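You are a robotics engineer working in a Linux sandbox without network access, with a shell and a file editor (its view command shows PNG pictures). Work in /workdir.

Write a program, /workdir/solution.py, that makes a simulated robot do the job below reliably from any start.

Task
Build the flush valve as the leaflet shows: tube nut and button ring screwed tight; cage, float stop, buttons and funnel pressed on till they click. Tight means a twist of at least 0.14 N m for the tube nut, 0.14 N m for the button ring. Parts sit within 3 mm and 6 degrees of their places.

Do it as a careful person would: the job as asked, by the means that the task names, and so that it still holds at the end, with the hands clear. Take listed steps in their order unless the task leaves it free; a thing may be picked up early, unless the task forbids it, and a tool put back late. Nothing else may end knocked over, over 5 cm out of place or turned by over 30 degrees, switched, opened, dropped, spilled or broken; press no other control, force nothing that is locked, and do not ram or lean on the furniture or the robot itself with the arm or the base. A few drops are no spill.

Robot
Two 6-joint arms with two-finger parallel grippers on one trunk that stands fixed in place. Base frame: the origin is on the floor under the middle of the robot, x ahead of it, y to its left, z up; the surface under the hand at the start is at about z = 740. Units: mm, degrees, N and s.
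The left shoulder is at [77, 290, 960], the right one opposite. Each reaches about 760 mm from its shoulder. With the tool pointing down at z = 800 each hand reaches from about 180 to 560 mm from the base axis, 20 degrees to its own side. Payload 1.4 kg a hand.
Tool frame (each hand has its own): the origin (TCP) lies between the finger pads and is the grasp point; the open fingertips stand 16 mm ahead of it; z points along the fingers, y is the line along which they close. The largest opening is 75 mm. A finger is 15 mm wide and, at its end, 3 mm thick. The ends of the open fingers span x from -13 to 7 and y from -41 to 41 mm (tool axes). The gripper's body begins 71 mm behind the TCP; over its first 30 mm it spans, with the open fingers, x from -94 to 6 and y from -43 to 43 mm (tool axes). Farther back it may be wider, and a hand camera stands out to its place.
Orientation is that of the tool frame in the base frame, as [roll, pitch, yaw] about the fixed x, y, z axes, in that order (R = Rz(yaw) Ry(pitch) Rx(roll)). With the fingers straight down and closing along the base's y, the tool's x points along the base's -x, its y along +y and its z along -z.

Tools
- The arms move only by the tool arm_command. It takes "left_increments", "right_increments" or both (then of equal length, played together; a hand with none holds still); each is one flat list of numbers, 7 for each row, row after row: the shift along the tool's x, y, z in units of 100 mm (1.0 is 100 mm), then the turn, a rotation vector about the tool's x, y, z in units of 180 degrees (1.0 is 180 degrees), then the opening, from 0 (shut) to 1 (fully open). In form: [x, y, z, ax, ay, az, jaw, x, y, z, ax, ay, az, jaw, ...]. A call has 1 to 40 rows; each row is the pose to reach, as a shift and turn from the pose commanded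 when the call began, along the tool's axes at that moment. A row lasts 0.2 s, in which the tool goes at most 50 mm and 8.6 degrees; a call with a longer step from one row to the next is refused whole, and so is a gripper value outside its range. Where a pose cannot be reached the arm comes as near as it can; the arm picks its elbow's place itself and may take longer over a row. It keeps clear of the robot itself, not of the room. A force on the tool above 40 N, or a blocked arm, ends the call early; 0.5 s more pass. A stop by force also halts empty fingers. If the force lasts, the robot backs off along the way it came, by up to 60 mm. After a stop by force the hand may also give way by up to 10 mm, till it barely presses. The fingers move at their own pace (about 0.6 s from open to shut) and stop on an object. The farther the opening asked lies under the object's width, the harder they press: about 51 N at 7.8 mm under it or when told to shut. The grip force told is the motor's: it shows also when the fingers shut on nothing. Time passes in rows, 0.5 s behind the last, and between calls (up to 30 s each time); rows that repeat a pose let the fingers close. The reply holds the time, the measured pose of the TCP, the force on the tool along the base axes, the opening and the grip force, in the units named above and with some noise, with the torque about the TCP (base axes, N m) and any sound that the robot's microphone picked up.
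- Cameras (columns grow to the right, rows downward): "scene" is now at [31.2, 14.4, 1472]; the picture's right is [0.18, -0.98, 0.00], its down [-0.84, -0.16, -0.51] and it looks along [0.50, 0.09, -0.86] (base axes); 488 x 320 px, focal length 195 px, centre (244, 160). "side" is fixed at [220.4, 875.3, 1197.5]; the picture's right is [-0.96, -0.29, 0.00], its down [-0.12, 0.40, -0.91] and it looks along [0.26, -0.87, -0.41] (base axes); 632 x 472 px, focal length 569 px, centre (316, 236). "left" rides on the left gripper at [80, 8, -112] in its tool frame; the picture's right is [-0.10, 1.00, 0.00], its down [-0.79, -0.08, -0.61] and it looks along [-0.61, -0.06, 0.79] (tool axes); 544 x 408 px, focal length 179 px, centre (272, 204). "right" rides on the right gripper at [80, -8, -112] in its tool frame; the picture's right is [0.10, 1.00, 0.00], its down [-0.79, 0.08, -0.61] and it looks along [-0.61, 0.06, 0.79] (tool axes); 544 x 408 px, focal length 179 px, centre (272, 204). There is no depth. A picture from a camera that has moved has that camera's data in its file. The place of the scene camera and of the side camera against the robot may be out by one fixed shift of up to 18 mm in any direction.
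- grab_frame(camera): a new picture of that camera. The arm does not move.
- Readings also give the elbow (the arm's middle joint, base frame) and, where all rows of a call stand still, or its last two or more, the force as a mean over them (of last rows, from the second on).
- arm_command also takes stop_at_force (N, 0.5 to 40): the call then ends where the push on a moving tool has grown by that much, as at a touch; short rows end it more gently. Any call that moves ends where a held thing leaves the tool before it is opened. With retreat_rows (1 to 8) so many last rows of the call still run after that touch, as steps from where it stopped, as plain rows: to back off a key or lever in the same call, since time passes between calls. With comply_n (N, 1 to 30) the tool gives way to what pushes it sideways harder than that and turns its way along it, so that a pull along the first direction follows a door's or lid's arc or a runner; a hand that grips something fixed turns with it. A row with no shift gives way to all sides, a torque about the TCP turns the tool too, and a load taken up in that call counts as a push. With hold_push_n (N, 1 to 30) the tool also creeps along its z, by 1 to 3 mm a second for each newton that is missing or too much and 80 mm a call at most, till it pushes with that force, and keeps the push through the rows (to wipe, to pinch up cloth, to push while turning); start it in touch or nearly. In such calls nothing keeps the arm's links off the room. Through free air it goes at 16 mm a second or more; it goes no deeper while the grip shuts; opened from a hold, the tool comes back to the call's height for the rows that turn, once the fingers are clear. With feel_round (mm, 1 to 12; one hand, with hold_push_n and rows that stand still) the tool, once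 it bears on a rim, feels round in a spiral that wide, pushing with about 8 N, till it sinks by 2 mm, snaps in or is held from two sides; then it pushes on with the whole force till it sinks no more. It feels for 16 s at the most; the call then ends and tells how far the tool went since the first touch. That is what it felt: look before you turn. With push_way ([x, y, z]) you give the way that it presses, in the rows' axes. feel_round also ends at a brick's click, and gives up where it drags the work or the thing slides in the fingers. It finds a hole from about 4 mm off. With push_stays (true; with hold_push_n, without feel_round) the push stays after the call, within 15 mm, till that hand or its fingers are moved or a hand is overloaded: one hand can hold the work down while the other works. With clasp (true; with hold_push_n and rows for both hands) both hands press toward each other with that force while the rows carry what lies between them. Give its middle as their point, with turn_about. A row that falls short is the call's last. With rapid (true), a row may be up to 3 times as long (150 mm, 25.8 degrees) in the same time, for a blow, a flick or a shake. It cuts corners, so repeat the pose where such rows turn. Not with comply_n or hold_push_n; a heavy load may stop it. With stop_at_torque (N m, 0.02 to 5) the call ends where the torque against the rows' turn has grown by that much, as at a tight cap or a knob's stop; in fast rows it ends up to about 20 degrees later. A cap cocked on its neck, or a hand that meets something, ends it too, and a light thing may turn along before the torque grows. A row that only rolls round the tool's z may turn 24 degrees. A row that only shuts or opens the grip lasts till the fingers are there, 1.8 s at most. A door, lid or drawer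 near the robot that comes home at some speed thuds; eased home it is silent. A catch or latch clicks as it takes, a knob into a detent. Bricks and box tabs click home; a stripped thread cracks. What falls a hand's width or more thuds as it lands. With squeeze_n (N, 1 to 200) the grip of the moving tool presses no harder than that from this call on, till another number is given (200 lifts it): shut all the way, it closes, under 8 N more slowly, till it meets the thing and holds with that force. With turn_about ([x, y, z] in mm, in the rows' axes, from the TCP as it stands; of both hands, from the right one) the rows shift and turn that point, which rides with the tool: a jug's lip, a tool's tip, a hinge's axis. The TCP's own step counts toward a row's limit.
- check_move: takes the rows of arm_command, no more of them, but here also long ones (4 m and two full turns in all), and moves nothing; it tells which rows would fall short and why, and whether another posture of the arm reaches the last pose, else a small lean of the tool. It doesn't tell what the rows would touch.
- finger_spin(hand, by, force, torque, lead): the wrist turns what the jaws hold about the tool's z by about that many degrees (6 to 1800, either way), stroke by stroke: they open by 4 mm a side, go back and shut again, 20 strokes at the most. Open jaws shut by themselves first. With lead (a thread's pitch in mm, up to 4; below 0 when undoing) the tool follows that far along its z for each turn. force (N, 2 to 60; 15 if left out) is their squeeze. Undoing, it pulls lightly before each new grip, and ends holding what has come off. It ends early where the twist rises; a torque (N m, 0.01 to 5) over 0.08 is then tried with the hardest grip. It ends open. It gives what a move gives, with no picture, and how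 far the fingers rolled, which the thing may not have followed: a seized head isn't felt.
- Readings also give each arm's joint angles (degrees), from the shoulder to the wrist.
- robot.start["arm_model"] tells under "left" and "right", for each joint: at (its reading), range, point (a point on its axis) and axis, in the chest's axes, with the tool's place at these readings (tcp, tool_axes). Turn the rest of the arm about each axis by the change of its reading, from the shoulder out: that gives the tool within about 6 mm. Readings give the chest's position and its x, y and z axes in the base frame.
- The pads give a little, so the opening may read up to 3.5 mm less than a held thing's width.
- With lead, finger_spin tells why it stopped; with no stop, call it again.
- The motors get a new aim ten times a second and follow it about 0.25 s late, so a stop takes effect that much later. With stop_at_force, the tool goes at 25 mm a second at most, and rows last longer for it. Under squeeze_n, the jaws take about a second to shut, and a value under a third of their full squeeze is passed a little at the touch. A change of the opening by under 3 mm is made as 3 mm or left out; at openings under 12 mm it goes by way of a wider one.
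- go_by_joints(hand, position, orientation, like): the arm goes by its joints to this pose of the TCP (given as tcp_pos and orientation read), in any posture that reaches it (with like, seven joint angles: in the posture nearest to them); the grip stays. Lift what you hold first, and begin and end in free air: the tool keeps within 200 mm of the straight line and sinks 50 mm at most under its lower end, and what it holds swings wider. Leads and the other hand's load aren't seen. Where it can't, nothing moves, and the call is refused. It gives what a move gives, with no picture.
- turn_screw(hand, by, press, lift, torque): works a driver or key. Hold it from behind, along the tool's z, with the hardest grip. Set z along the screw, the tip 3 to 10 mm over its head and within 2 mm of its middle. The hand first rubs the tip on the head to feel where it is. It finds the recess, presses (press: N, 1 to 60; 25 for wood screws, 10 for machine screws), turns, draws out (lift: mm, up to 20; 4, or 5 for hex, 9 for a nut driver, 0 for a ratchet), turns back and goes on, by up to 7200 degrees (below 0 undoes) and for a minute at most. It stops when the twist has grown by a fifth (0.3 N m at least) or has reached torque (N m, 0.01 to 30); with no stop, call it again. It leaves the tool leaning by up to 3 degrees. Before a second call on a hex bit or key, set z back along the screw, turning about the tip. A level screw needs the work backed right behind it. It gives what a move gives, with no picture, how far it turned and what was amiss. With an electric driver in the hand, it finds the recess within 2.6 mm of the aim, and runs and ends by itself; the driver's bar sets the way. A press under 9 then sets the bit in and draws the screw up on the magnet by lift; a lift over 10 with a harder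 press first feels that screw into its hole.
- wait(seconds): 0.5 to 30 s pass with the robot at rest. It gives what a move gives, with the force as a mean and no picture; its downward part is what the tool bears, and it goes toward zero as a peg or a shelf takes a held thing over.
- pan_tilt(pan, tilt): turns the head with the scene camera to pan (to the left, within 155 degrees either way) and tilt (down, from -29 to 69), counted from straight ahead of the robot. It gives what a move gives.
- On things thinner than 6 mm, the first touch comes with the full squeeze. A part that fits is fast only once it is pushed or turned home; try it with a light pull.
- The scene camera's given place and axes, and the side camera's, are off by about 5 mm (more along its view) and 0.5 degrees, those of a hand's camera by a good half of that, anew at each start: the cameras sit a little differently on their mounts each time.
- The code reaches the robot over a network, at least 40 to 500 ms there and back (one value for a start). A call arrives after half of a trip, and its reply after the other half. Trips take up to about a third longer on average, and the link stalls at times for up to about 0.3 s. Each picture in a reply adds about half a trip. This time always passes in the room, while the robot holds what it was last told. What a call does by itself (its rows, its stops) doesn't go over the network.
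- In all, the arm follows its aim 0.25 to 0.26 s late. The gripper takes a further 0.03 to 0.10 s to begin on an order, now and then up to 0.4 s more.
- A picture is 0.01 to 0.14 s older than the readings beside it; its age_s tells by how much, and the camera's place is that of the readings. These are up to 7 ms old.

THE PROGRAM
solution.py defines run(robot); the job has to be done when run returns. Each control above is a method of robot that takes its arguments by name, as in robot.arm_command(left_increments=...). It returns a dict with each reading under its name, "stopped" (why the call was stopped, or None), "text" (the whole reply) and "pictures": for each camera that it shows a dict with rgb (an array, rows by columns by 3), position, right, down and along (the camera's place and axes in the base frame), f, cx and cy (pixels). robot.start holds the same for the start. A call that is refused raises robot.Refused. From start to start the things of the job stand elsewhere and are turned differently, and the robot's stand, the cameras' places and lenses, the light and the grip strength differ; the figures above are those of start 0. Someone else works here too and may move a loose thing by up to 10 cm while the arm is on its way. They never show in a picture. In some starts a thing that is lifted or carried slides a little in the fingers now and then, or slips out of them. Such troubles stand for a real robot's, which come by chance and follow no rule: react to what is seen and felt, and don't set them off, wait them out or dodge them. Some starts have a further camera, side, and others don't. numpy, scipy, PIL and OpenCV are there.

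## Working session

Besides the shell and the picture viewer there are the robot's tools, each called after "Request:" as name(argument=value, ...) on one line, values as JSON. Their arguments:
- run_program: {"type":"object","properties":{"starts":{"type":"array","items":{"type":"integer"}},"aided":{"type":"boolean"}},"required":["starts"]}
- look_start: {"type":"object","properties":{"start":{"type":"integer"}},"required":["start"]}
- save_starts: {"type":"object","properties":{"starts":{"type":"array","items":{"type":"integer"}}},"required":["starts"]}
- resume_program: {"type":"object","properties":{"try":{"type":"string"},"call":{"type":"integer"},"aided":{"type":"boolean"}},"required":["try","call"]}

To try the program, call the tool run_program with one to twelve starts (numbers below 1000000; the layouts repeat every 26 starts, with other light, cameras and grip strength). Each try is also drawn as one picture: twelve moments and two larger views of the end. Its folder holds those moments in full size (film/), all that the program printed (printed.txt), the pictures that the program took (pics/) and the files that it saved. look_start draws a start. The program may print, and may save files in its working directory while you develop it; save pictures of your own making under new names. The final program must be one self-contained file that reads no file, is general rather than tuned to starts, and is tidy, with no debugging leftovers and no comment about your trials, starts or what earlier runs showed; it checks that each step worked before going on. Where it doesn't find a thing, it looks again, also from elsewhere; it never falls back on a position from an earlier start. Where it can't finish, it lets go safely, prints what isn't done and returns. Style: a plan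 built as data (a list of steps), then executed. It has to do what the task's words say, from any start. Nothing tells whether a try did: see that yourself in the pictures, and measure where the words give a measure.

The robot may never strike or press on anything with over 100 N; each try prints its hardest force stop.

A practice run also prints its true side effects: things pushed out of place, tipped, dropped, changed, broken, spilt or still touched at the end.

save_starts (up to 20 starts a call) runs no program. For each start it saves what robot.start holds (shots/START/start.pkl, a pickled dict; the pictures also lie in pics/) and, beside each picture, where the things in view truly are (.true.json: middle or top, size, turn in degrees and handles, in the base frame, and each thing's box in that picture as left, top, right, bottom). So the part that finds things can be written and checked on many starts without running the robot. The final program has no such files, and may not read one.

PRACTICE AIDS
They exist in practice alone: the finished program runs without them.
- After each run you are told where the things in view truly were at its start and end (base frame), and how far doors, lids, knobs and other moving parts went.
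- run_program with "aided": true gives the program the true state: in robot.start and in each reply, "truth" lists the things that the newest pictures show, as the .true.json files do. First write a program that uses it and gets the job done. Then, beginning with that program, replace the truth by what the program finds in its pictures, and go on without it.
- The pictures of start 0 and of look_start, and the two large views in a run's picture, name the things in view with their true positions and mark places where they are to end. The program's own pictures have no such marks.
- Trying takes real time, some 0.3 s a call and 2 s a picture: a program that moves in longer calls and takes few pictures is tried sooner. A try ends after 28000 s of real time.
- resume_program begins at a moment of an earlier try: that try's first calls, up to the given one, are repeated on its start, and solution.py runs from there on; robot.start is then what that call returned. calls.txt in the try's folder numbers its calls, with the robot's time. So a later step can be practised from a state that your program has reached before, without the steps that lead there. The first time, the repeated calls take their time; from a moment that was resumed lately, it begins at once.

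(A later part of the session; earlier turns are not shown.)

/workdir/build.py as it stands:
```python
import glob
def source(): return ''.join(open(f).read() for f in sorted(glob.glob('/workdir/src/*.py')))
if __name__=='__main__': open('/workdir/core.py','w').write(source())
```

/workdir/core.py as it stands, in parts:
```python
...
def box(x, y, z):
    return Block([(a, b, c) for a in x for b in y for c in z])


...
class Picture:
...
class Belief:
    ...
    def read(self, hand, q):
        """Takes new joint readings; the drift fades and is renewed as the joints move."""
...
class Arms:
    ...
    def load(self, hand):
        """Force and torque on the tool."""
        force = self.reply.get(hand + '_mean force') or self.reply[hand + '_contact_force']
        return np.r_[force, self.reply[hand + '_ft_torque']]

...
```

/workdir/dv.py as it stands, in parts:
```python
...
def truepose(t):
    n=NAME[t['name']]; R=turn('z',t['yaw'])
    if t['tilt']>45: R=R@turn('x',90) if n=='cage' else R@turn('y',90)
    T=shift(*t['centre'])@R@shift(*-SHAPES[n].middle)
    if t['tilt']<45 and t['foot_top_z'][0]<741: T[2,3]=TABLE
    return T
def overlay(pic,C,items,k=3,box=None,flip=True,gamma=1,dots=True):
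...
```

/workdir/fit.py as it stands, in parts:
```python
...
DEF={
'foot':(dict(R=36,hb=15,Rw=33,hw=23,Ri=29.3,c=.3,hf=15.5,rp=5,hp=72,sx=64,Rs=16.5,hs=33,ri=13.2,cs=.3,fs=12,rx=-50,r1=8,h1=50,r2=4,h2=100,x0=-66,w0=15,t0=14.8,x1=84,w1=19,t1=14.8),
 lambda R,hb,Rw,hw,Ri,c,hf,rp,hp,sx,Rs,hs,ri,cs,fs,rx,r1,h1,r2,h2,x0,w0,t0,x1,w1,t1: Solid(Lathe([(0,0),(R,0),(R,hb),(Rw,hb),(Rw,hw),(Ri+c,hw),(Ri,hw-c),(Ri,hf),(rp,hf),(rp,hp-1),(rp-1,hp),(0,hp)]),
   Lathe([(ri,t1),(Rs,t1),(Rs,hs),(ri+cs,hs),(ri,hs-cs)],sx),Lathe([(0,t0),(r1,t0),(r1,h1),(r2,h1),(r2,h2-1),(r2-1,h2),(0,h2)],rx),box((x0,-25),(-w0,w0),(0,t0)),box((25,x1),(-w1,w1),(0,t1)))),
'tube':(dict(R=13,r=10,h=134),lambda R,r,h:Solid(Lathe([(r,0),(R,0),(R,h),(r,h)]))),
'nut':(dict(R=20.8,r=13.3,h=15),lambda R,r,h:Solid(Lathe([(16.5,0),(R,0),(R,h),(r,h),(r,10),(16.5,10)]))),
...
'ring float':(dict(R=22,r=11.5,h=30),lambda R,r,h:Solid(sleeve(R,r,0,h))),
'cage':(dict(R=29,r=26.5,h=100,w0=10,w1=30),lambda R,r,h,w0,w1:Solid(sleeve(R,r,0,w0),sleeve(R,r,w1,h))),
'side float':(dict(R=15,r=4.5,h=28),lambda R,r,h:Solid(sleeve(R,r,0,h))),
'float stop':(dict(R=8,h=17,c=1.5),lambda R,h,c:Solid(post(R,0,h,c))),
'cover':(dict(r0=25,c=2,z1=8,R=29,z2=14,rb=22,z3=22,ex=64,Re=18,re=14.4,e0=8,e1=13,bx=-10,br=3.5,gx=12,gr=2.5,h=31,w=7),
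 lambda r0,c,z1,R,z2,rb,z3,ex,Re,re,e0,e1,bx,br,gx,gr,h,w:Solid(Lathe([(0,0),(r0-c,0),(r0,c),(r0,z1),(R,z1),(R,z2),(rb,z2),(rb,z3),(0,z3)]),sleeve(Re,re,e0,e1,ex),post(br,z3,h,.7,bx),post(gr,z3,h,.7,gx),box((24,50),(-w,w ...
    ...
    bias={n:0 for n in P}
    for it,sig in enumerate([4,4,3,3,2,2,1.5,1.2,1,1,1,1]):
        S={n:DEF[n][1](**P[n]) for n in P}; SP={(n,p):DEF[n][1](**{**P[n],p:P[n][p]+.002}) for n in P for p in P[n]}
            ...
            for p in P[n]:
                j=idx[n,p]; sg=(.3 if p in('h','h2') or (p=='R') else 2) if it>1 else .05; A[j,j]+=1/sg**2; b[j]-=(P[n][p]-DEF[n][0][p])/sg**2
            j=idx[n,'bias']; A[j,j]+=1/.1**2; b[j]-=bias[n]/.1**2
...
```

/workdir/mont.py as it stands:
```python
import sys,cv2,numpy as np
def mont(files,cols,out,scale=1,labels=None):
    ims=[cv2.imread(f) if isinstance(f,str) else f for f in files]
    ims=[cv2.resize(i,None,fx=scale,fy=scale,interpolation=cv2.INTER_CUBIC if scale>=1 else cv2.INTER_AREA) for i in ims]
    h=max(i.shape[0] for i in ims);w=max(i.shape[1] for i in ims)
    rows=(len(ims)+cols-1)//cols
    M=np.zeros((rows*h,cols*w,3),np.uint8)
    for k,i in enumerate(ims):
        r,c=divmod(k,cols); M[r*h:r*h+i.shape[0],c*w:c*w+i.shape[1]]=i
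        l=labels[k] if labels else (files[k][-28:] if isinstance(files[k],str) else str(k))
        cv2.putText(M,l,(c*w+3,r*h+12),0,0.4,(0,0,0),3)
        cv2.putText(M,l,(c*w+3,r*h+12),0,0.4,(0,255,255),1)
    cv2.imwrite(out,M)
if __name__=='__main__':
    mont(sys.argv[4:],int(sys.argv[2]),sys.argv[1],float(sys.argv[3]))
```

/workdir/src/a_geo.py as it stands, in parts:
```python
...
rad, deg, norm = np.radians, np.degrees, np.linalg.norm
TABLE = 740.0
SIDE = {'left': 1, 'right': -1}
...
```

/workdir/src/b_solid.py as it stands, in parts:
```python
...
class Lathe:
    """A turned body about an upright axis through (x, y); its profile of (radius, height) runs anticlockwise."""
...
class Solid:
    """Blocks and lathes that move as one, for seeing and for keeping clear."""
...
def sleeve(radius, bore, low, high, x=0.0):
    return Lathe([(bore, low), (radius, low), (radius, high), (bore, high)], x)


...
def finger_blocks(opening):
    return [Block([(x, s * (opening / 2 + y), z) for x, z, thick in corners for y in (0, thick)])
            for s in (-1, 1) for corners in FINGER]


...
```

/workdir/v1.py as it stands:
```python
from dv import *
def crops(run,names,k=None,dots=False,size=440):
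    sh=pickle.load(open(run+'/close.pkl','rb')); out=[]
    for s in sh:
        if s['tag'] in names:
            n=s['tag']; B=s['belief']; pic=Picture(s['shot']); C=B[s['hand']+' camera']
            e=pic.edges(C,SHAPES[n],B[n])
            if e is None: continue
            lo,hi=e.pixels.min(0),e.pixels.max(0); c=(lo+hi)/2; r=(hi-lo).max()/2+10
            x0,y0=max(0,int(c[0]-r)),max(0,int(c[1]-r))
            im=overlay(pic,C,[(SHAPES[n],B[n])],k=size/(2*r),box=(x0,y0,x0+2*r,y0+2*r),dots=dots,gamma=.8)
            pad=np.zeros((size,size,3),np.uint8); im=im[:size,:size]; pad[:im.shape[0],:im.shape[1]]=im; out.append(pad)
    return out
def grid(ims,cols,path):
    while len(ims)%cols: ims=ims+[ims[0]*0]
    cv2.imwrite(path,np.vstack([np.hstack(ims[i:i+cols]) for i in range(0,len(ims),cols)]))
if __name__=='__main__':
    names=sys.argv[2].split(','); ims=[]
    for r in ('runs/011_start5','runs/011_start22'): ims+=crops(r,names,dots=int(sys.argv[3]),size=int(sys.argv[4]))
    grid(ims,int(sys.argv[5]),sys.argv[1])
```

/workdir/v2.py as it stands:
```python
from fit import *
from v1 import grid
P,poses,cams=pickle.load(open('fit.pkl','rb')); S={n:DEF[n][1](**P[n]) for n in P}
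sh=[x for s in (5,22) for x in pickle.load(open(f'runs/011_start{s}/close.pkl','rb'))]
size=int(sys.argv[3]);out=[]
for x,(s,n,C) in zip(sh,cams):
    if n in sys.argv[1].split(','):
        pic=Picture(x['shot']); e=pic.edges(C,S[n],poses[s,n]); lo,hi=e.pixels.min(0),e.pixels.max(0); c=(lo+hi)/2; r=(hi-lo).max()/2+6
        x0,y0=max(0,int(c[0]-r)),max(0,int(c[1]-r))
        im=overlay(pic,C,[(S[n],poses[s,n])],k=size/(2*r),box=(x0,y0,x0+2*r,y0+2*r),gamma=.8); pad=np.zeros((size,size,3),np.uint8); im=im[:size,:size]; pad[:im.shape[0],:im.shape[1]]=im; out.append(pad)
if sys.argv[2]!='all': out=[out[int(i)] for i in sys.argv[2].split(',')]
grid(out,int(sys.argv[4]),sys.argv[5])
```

View /workdir/v/a.png

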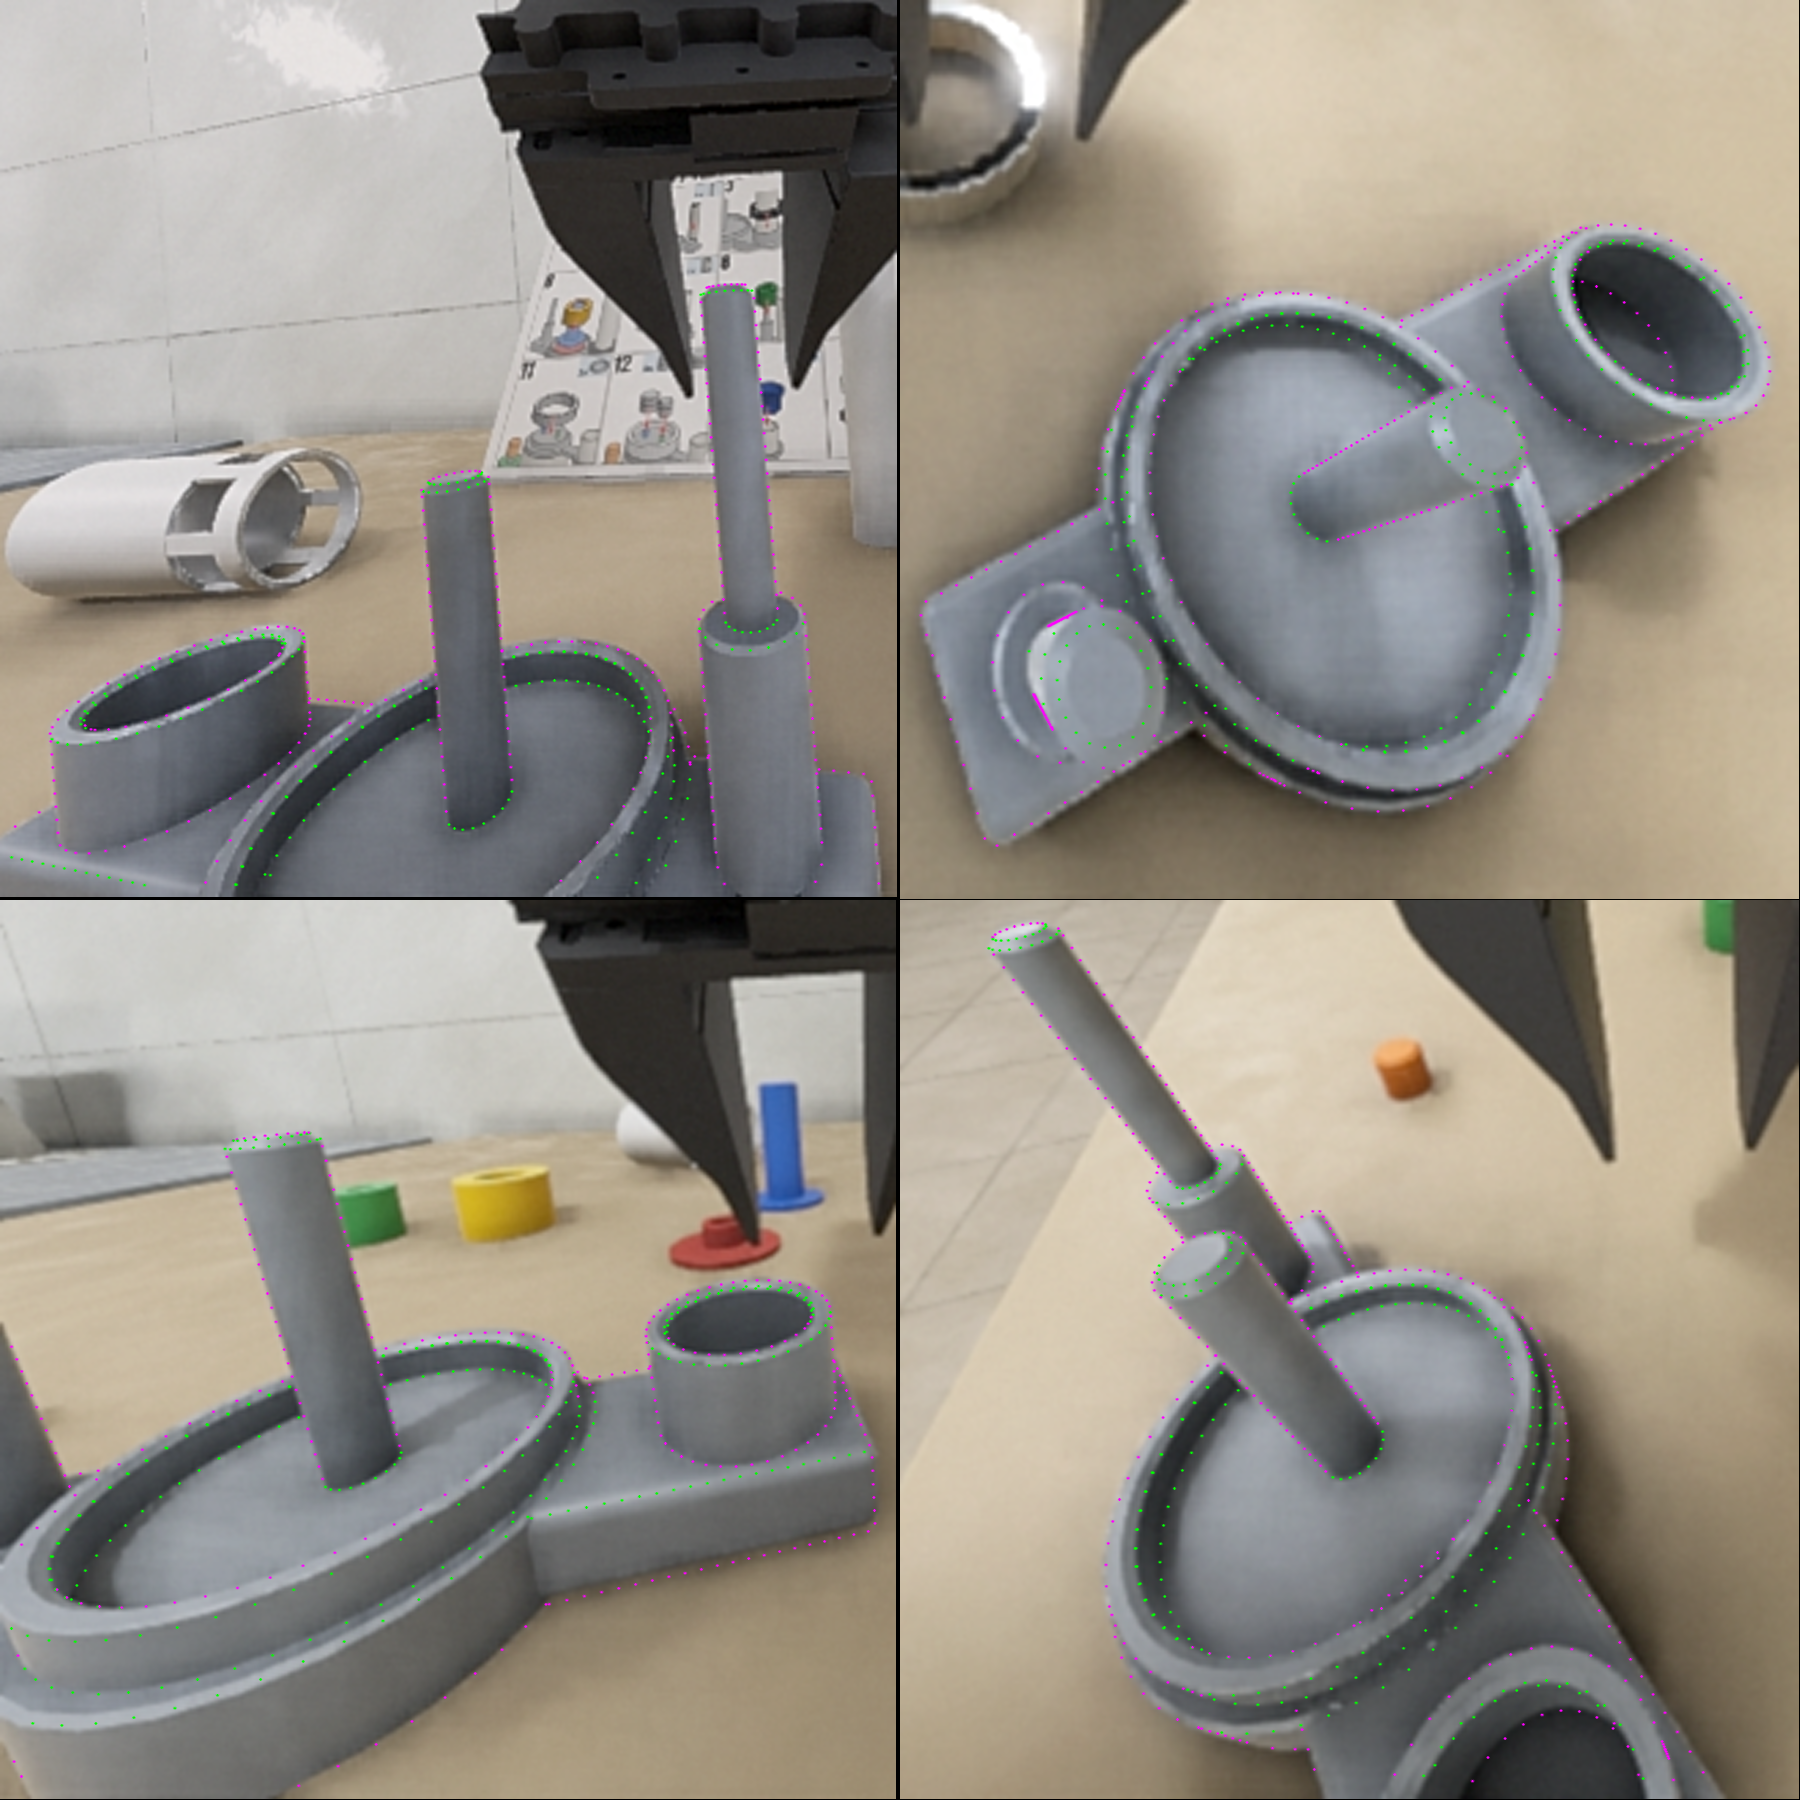

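View /workdir/v/b.png

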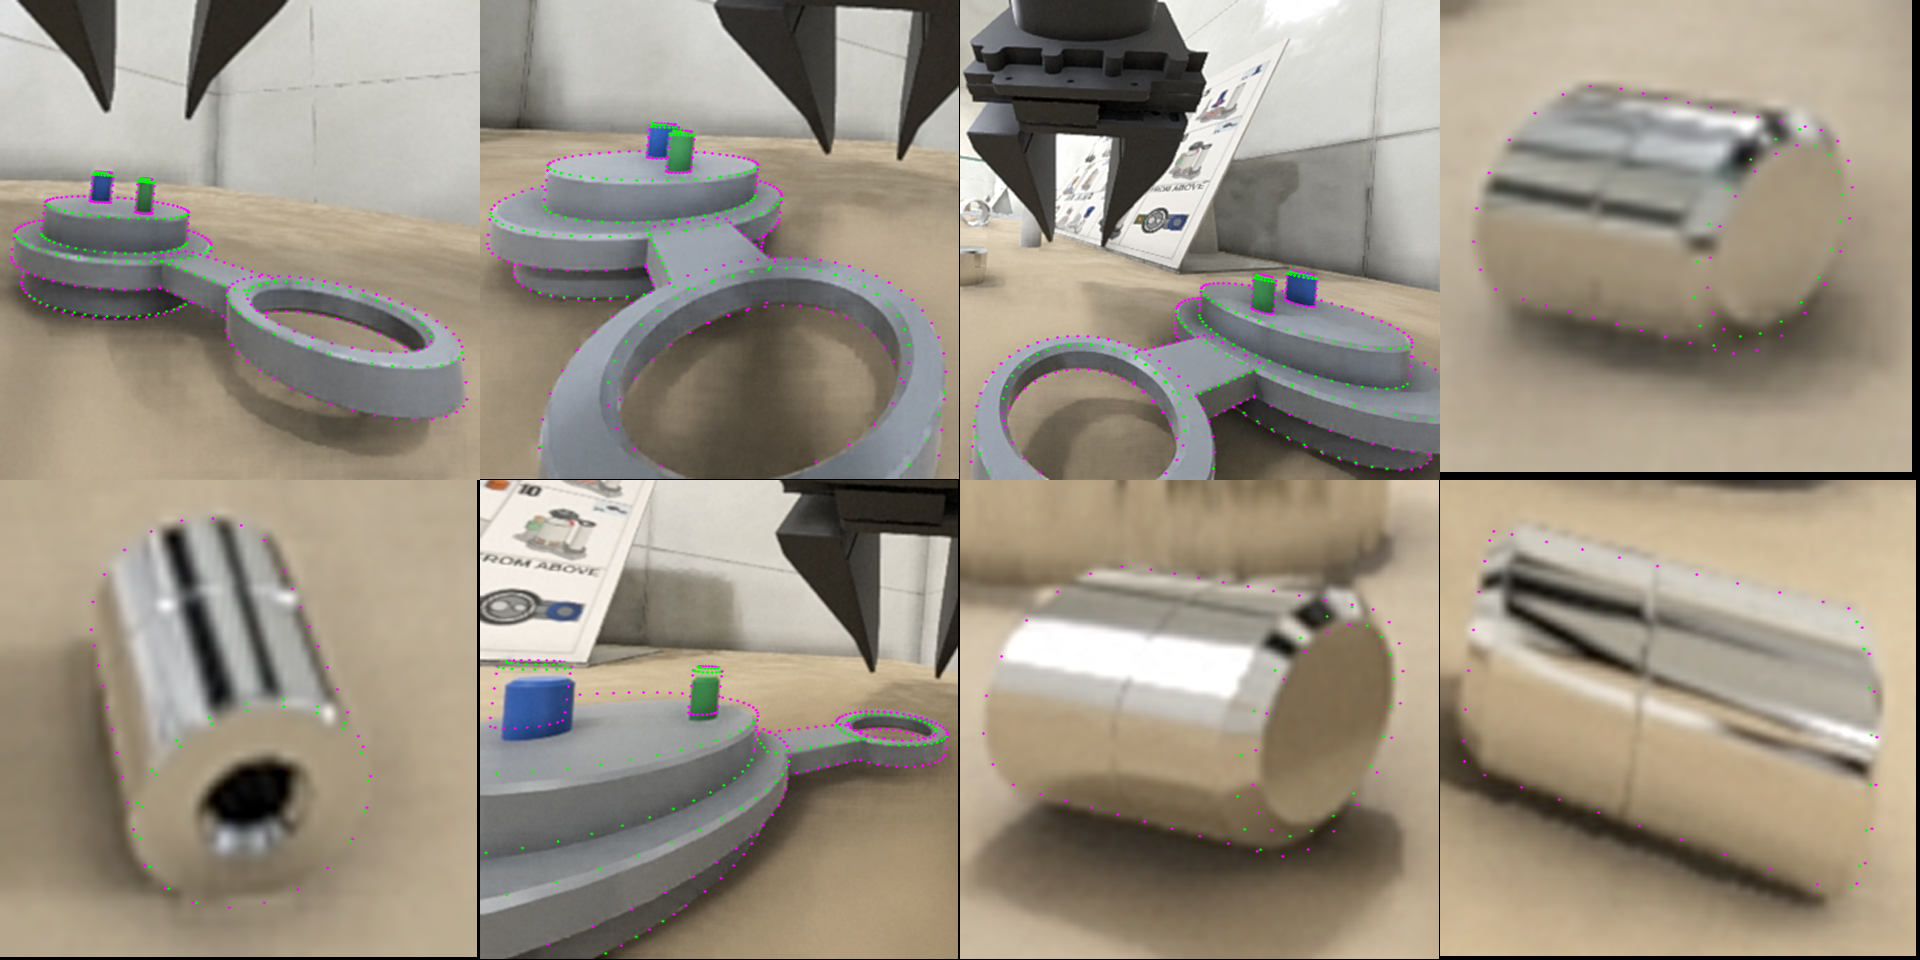

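```bash
cd /workdir && sed -i "s/else R@turn('y',90)/else R@turn('y',-90)/" dv.py && python3 - <<'E'
s=open('fit.py').read()
s=s.replace("hb=15,Rw=33,hw=23,Ri=29.3,c=.3,hf=15.5","hb=15.8,Rw=33,hw=23.8,Ri=29.3,c=1.2,hf=15.8").replace("hs=33,ri=13.2,cs=.3","hs=33.8,ri=13.3,cs=1").replace("t0=14.8","t0=15.3").replace("t1=14.8","t1=15.3").replace("r0=25,c=2","r0=26,c=1.5").replace("tube':(dict(R=13,r=10","tube':(dict(R=13,r=10.5").replace("w0=10,w1=30","w0=9,w1=29")
s=s.replace("enumerate([4,4,3,3,2,2,1.5,1.2,1,1,1,1])","enumerate([4,4,3,2,2,1.5,1.2,1,1,1,1,1])").replace("if it>1 else .05","if it>4 else .02")
open('fit.py','w').write(s)
E
python3 fit.py | tail -15;  python3 v2.py "foot,tube,cage,small button" 0,4,5,6,8,12,13,15,17,19,21,25 480 4 v/b.png
```

```text
11 0.28
foot R=35.98 hb=15.78 Rw=33.02 hw=23.88 Ri=29.40 c=1.22 hf=16.10 rp=5.01 hp=71.80 sx=64.05 Rs=16.50 hs=33.72 ri=13.16 cs=0.92 fs=12.00? rx=-49.99 r1=8.00 h1=49.95 r2=4.02 h2=99.80 x0=-65.77 w0=14.62 t0=15.07 x1=82.85 w1=18.79 t1=15.43 bias -0.23
tube R=12.97 r=9.09 h=133.79 bias 0.02
nut R=21.06 r=13.15 h=14.73 bias -0.30
seal R=23.98 t=3.53 Rh=9.48 r=5.28 h=13.54 bias -0.17
piston R=22.04 t=3.64 Rh=10.97 h=67.84 c=1.48 bias -0.31
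ring float R=21.87 r=11.59 h=29.71 bias -0.05
cage R=28.83 r=26.58 h=99.55 w0=9.33 w1=29.54 bias 0.07
side float R=14.81 r=4.39 h=27.71 bias -0.21
float stop R=7.93 h=16.91 c=1.56 bias -0.18
cover r0=25.13 c=0.75 z1=7.58 R=28.91 z2=13.43 rb=21.85 z3=21.55 ex=64.13 Re=18.04 re=14.43 e0=7.72 e1=13.40 bx=-9.75 br=3.43 gx=12.17 gr=2.44 h=30.61 w=7.02 bias -0.18
button ring R=28.05 r=22.64 h=14.69 bias -0.05
large button R=10.42 h=18.80 c=1.50 bias -0.08
small button R=7.39 h=18.94 c=1.39 m=3.32 bias -0.07
funnel R=16.38 z=14.56 Rt=20.95 rt=17.66 h=25.75 bias -0.25
```

View /workdir/v/b.png

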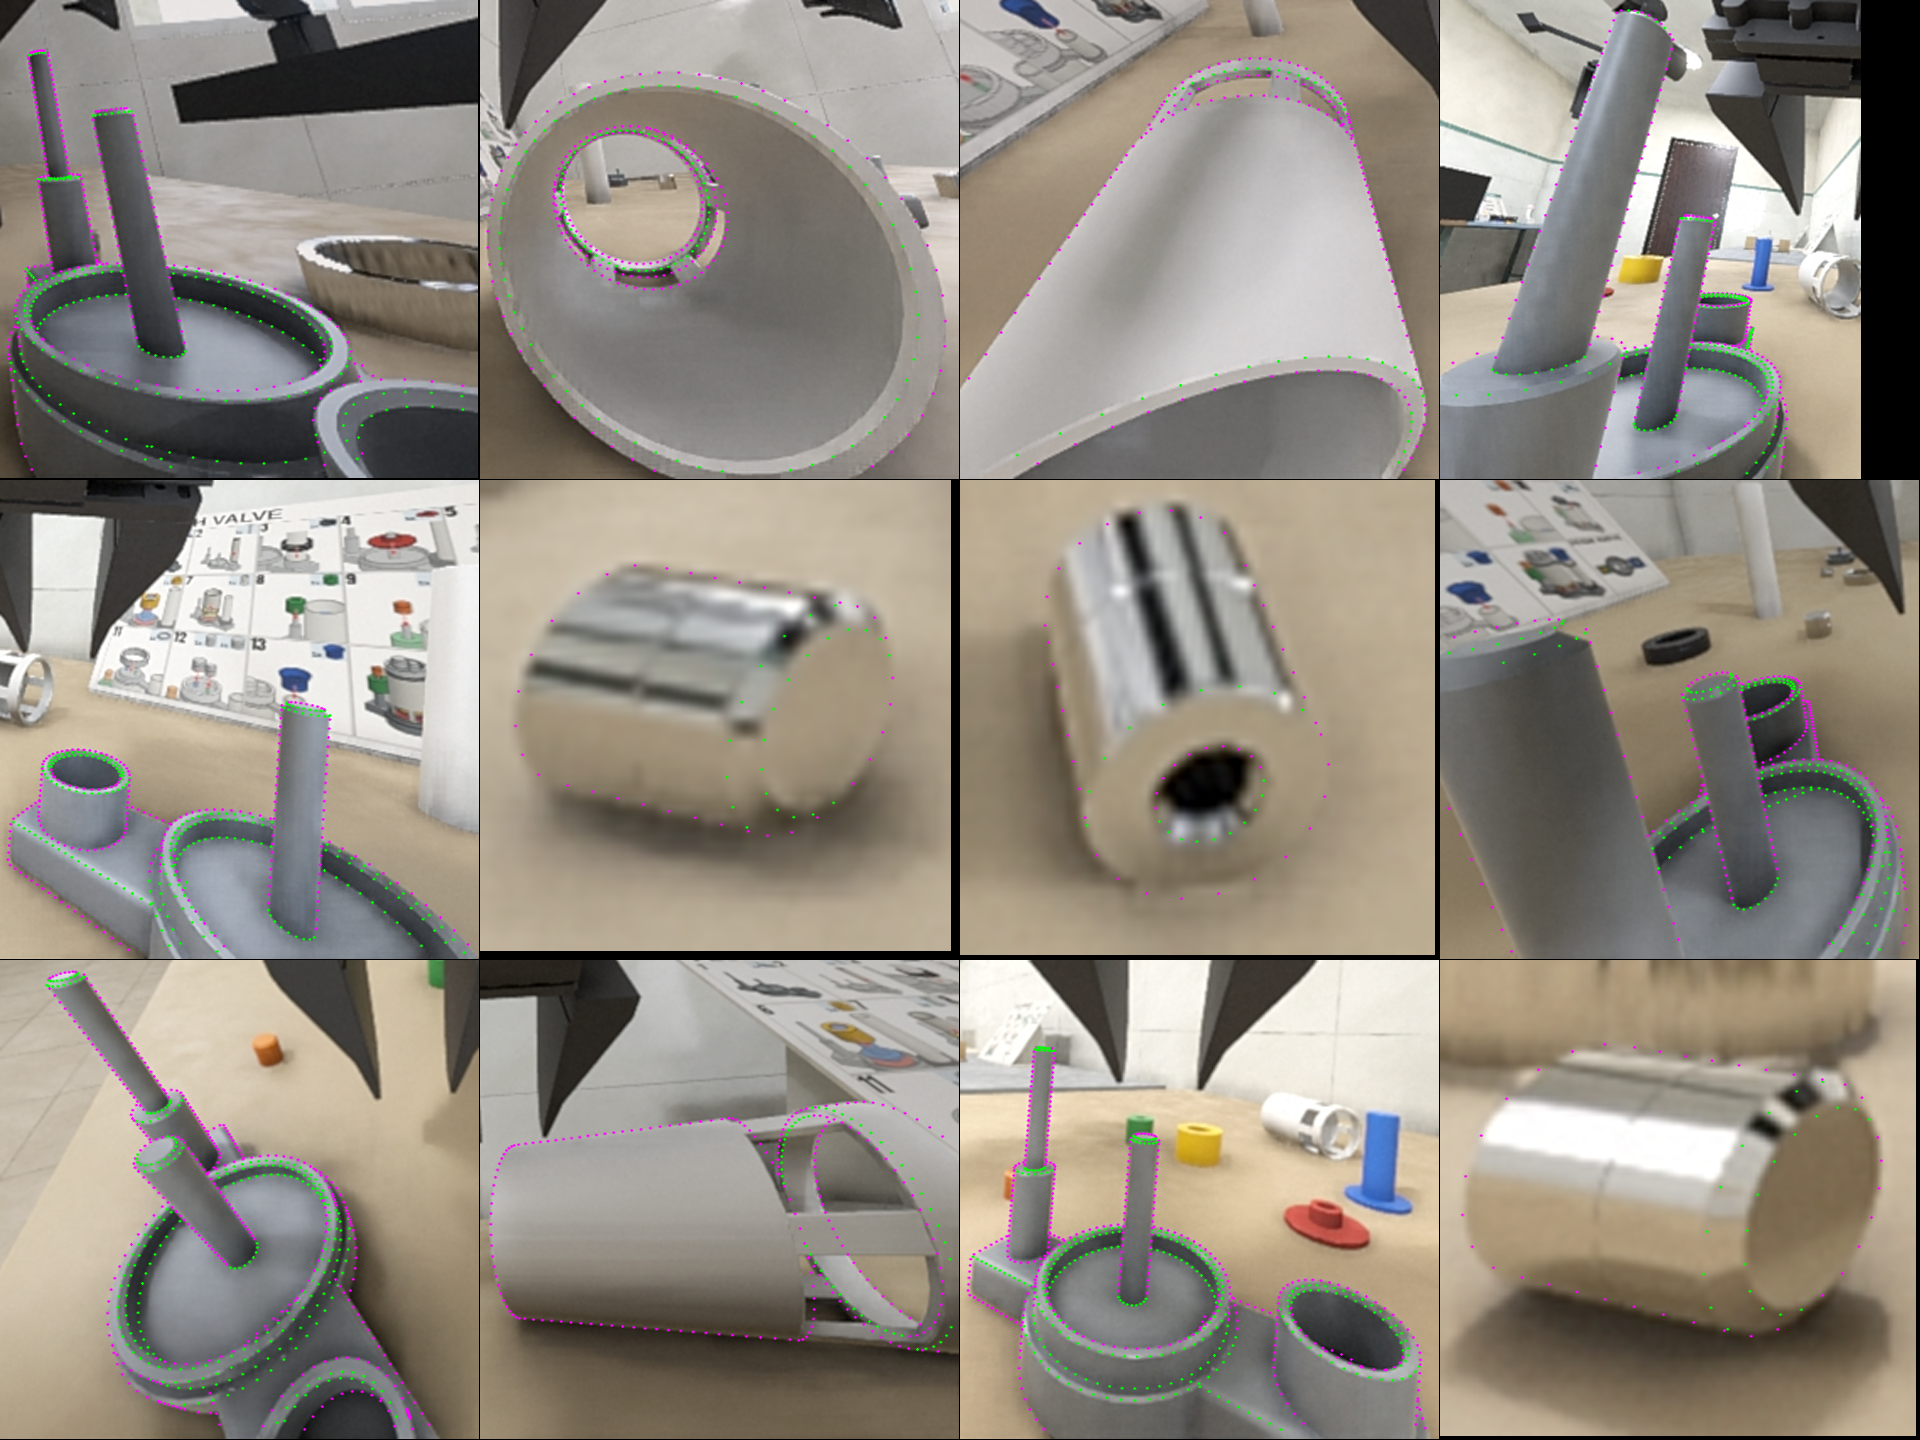

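```bash
cd /workdir && cat > src/c_parts.py <<'E'


# ---------------------------------------------------------------- the parts

SOCKET_X, ROD_X, BLUE_X, GREEN_X = 64.0, -50.0, -9.8, 12.1


def peg(radius, low, high, bevel, x=0.0):
    return Lathe([(0, low), (radius, low), (radius, high - bevel), (radius - bevel, high), (0, high)], x)


def knob(radius, height, bore):
    return Lathe([(0, 10), (bore, 10), (bore, 0.8), (bore + 0.8, 0), (radius, 0), (radius, height - 1.5),
                  (radius - 1.5, height), (0, height)])


SHAPES = {
    'foot': Solid(Lathe([(0, 0), (36, 0), (36, 16), (33, 16), (33, 24), (30.6, 24), (29.4, 22.8), (29.4, 16.2), (0, 16.2)]),
                  peg(5, 16, 72, 1.1), peg(8, 15.5, 50, 0.3, ROD_X), peg(4, 50, 100, 1, ROD_X),
                  Lathe([(13.2, 15.8), (16.5, 15.8), (16.5, 34), (14.1, 34), (13.2, 33)], SOCKET_X),
                  box((-65.7, -32), (-14.6, 14.6), (0.3, 15.3)), box((30, 82.9), (-18.7, 18.7), (0.3, 15.6))),
    'tube': Solid(sleeve(13, 9.2, 0, 134)),
    'nut': Solid(Lathe([(16.8, 0), (20.9, 0), (20.9, 15), (13.3, 15), (13.3, 10), (16.8, 10)])),
    'seal': Solid(Lathe([(5.3, 0), (23.9, 0), (23.9, 3.8), (9.5, 3.8), (9.5, 13.8), (5.3, 13.8)])),
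    'piston': Solid(Lathe([(5.4, 0), (22, 0), (22, 3.9), (11, 3.9), (11, 66.5), (9.5, 68), (0, 68), (0, 60), (5.4, 60)])),
    'ring float': Solid(sleeve(21.9, 11.6, 0, 30)),
    'cage': Solid(sleeve(28.9, 26.5, 0, 9.7), sleeve(28.9, 26.5, 29.7, 99.8)),
    'side float': Solid(sleeve(14.8, 4.4, 0, 28)),
    'float stop': Solid(knob(7.9, 17.1, 4.2)),
    'cover': Solid(Lathe([(0, 0), (24.3, 0), (25.2, 1), (25.2, 7.8), (28.9, 7.8), (28.9, 13.7), (21.9, 13.7), (21.9, 21.8),
                          (0, 21.8)]),
                   sleeve(18, 14.4, 7.9, 13.7, SOCKET_X), box((27, 48), (-7, 7), (8, 13.6)),
                   peg(3.45, 21.8, 30.8, 0.7, BLUE_X), peg(2.45, 21.8, 30.8, 0.7, GREEN_X)),
    'button ring': Solid(sleeve(27.9, 22.6, 0, 15)),
    'large button': Solid(knob(10.4, 19, 3.7)),
    'small button': Solid(knob(7.4, 19, 2.7)),
    'funnel': Solid(Lathe([(13.3, 0), (16.4, 0), (16.4, 14.8), (20.9, 26), (17.7, 26), (13.3, 14.8)])),
}
COLOUR = {'foot': 'grey', 'tube': 'white', 'nut': 'black', 'seal': 'red', 'piston': 'blue', 'ring float': 'yellow',
          'cage': 'white', 'side float': 'green', 'float stop': 'orange', 'cover': 'grey', 'button ring': 'chrome',
          'large button': 'chrome', 'small button': 'chrome', 'funnel': 'blue'}
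E
sed -i 's/^TABLE = 740.0/TABLE = 739.8/' src/a_geo.py
python3 - <<'E'
from dv import *
from v1 import grid
ims=[]
for s,i in ((5,0),(5,7),(22,3),(22,27)):
    x=pickle.load(open(f'runs/011_start{s}/close.pkl','rb'))[i]; B=x['belief']; h=x['hand']; pic=Picture(x['shot'])
    M=pickle.load(open(f'runs/011_start{s}/close.pkl','rb'))[-1]['belief'].local[h+' camera']
    print(h,x['opening'],M[:3,3])
    ims.append(overlay(pic,M,[(Solid(*finger_blocks(x['opening'])),np.eye(4))],k=4,box=(152,205,392,385),gamma=.5))
grid(ims,2,'v/a.png')
for r in glob.glob('runs/009_start*/shots.pkl')[:1]:
    for x in pickle.load(open(r,'rb')): print({k:(v if isinstance(v,(str,int,float)) else type(v)) for k,v in x.items()} if isinstance(x,dict) else [type(v) if not isinstance(v,str) else v for v in x])
E
```

```text
left 74.9 [  85.97    8.54 -117.57]
left 30.4 [  85.97    8.54 -117.57]
left 75.0 [  83.72    5.97 -109.45]
right 30.4 [  80.62   -4.63 -108.18]
{'position': <class 'numpy.ndarray'>, 'right': <class 'numpy.ndarray'>, 'down': <class 'numpy.ndarray'>, 'along': <class 'numpy.ndarray'>, 'f': 194.1, 'cx': 244.0, 'cy': 160.0, 'age_s': 0.04, 'rgb': <class 'numpy.ndarray'>, 'tag': 'park', 'cam': 'scene', 'read': <class 'dict'>, 'truth': <class 'dict'>}
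{'position': <class 'numpy.ndarray'>, 'right': <class 'numpy.ndarray'>, 'down': <class 'numpy.ndarray'>, 'along': <class 'numpy.ndarray'>, 'f': 179.2, 'cx': 272.0, 'cy': 204.0, 'age_s': 0.037, 'rgb': <class 'numpy.ndarray'>, 'tag': 'survey', 'cam': 'left', 'read': <class 'dict'>, 'truth': <class 'dict'>}
{'position': <class 'numpy.ndarray'>, 'right': <class 'numpy.ndarray'>, 'down': <class 'numpy.ndarray'>, 'along': <class 'numpy.ndarray'>, 'f': 179.2, 'cx': 272.0, 'cy': 204.0, 'age_s': 0.023, 'rgb': <class 'numpy.ndarray'>, 'tag': 'survey', 'cam': 'left', 'read': <class 'dict'>, 'truth': <class 'dict'>}
{'position': <class 'numpy.ndarray'>, 'right': <class 'numpy.ndarray'>, 'down': <class 'numpy.ndarray'>, 'along': <class 'numpy.ndarray'>, 'f': 179.2, 'cx': 272.0, 'cy': 204.0, 'age_s': 0.029, 'rgb': <class 'numpy.ndarray'>, 'tag': 'survey', 'cam': 'left', 'read': <class 'dict'>, 'truth': <class 'dict'>}
{'position': <class 'numpy.ndarray'>, 'right': <class 'numpy.ndarray'>, 'down': <class 'numpy.ndarray'>, 'along': <class 'numpy.ndarray'>, 'f': 179.2, 'cx': 272.0, 'cy': 204.0, 'age_s': 0.049, 'rgb': <class 'numpy.ndarray'>, 'tag': 'jaw', 'cam': 'left', 'read': <class 'dict'>, 'truth': <class 'dict'>}
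{'position': <class 'numpy.ndarray'>, 'right': <class 'numpy.ndarray'>, 'down': <class 'numpy.ndarray'>, 'along': <class 'numpy.ndarray'>, 'f': 179.2, 'cx': 272.0, 'cy': 204.0, 'age_s': 0.035, 'rgb': <class 'numpy.ndarray'>, 'tag': 'jaw', 'cam': 'left', 'read': <class 'dict'>, 'truth': <class 'dict'>}
{'position': <class 'numpy.ndarray'>, 'right': <class 'numpy.ndarray'>, 'down': <class 'numpy.ndarray'>, 'along': <class 'numpy.ndarray'>, 'f': 179.2, 'cx': 272.0, 'cy': 204.0, 'age_s': 0.047, 'rgb': <class 'numpy.ndarray'>, 'tag': 'survey', 'cam': 'left', 'read': <class 'dict'>, 'truth': <class 'dict'>}
{'position': <class 'numpy.ndarray'>, 'right': <class 'numpy.ndarray'>, 'down': <class 'numpy.ndarray'>, 'along': <class 'numpy.ndarray'>, 'f': 179.2, 'cx': 272.0, 'cy': 204.0, 'age_s': 0.043, 'rgb': <class 'numpy.ndarray'>, 'tag': 'survey', 'cam': 'left', 'read': <class 'dict'>, 'truth': <class 'dict'>}
{'position': <class 'numpy.ndarray'>, 'right': <class 'numpy.ndarray'>, 'down': <class 'numpy.ndarray'>, 'along': <class 'numpy.ndarray'>, 'f': 179.2, 'cx': 272.0, 'cy': 204.0, 'age_s': 0.029, 'rgb': <class 'numpy.ndarray'>, 'tag': 'survey', 'cam': 'left', 'read': <class 'dict'>, 'truth': <class 'dict'>}
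{'position': <class 'numpy.ndarray'>, 'right': <class 'numpy.ndarray'>, 'down': <class 'numpy.ndarray'>, 'along': <class 'numpy.ndarray'>, 'f': 179.2, 'cx': 272.0, 'cy': 204.0, 'age_s': 0.044, 'rgb': <class 'numpy.ndarray'>, 'tag': 'survey', 'cam': 'right', 'read': <class 'dict'>, 'truth': <class 'dict'>}
{'position': <class 'numpy.ndarray'>, 'right': <class 'numpy.ndarray'>, 'down': <class 'numpy.ndarray'>, 'along': <class 'numpy.ndarray'>, 'f': 179.2, 'cx': 272.0, 'cy': 204.0, 'age_s': 0.04, 'rgb': <class 'numpy.ndarray'>, 'tag': 'survey', 'cam': 'right', 'read': <class 'dict'>, 'truth': <class 'dict'>}
{'position': <class 'numpy.ndarray'>, 'right': <class 'numpy.ndarray'>, 'down': <class 'numpy.ndarray'>, 'along': <class 'numpy.ndarray'>, 'f': 179.2, 'cx': 272.0, 'cy': 204.0, 'age_s': 0.026, 'rgb': <class 'numpy.ndarray'>, 'tag': 'survey', 'cam': 'right', 'read': <class 'dict'>, 'truth': <class 'dict'>}
{'position': <class 'numpy.ndarray'>, 'right': <class 'numpy.ndarray'>, 'down': <class 'numpy.ndarray'>, 'along': <class 'numpy.ndarray'>, 'f': 179.2, 'cx': 272.0, 'cy': 204.0, 'age_s': 0.046, 'rgb': <class 'numpy.ndarray'>, 'tag': 'jaw', 'cam': 'right', 'read': <class 'dict'>, 'truth': <class 'dict'>}
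{'position': <class 'numpy.ndarray'>, 'right': <class 'numpy.ndarray'>, 'down': <class 'numpy.ndarray'>, 'along': <class 'numpy.ndarray'>, 'f': 179.2, 'cx': 272.0, 'cy': 204.0, 'age_s': 0.032, 'rgb': <class 'numpy.ndarray'>, 'tag': 'jaw', 'cam': 'right', 'read': <class 'dict'>, 'truth': <class 'dict'>}
{'position': <class 'numpy.ndarray'>, 'right': <class 'numpy.ndarray'>, 'down': <class 'numpy.ndarray'>, 'along': <class 'numpy.ndarray'>, 'f': 179.2, 'cx': 272.0, 'cy': 204.0, 'age_s': 0.044, 'rgb': <class 'numpy.ndarray'>, 'tag': 'survey', 'cam': 'right', 'read': <class 'dict'>, 'truth': <class 'dict'>}
{'position': <class 'numpy.ndarray'>, 'right': <class 'numpy.ndarray'>, 'down': <class 'numpy.ndarray'>, 'along': <class 'numpy.ndarray'>, 'f': 179.2, 'cx': 272.0, 'cy': 204.0, 'age_s': 0.03, 'rgb': <class 'numpy.ndarray'>, 'tag': 'survey', 'cam': 'right', 'read': <class 'dict'>, 'truth': <class 'dict'>}
{'position': <class 'numpy.ndarray'>, 'right': <class 'numpy.ndarray'>, 'down': <class 'numpy.ndarray'>, 'along': <class 'numpy.ndarray'>, 'f': 179.2, 'cx': 272.0, 'cy': 204.0, 'age_s': 0.026, 'rgb': <class 'numpy.ndarray'>, 'tag': 'survey', 'cam': 'right', 'read': <class 'dict'>, 'truth': <class 'dict'>}
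```

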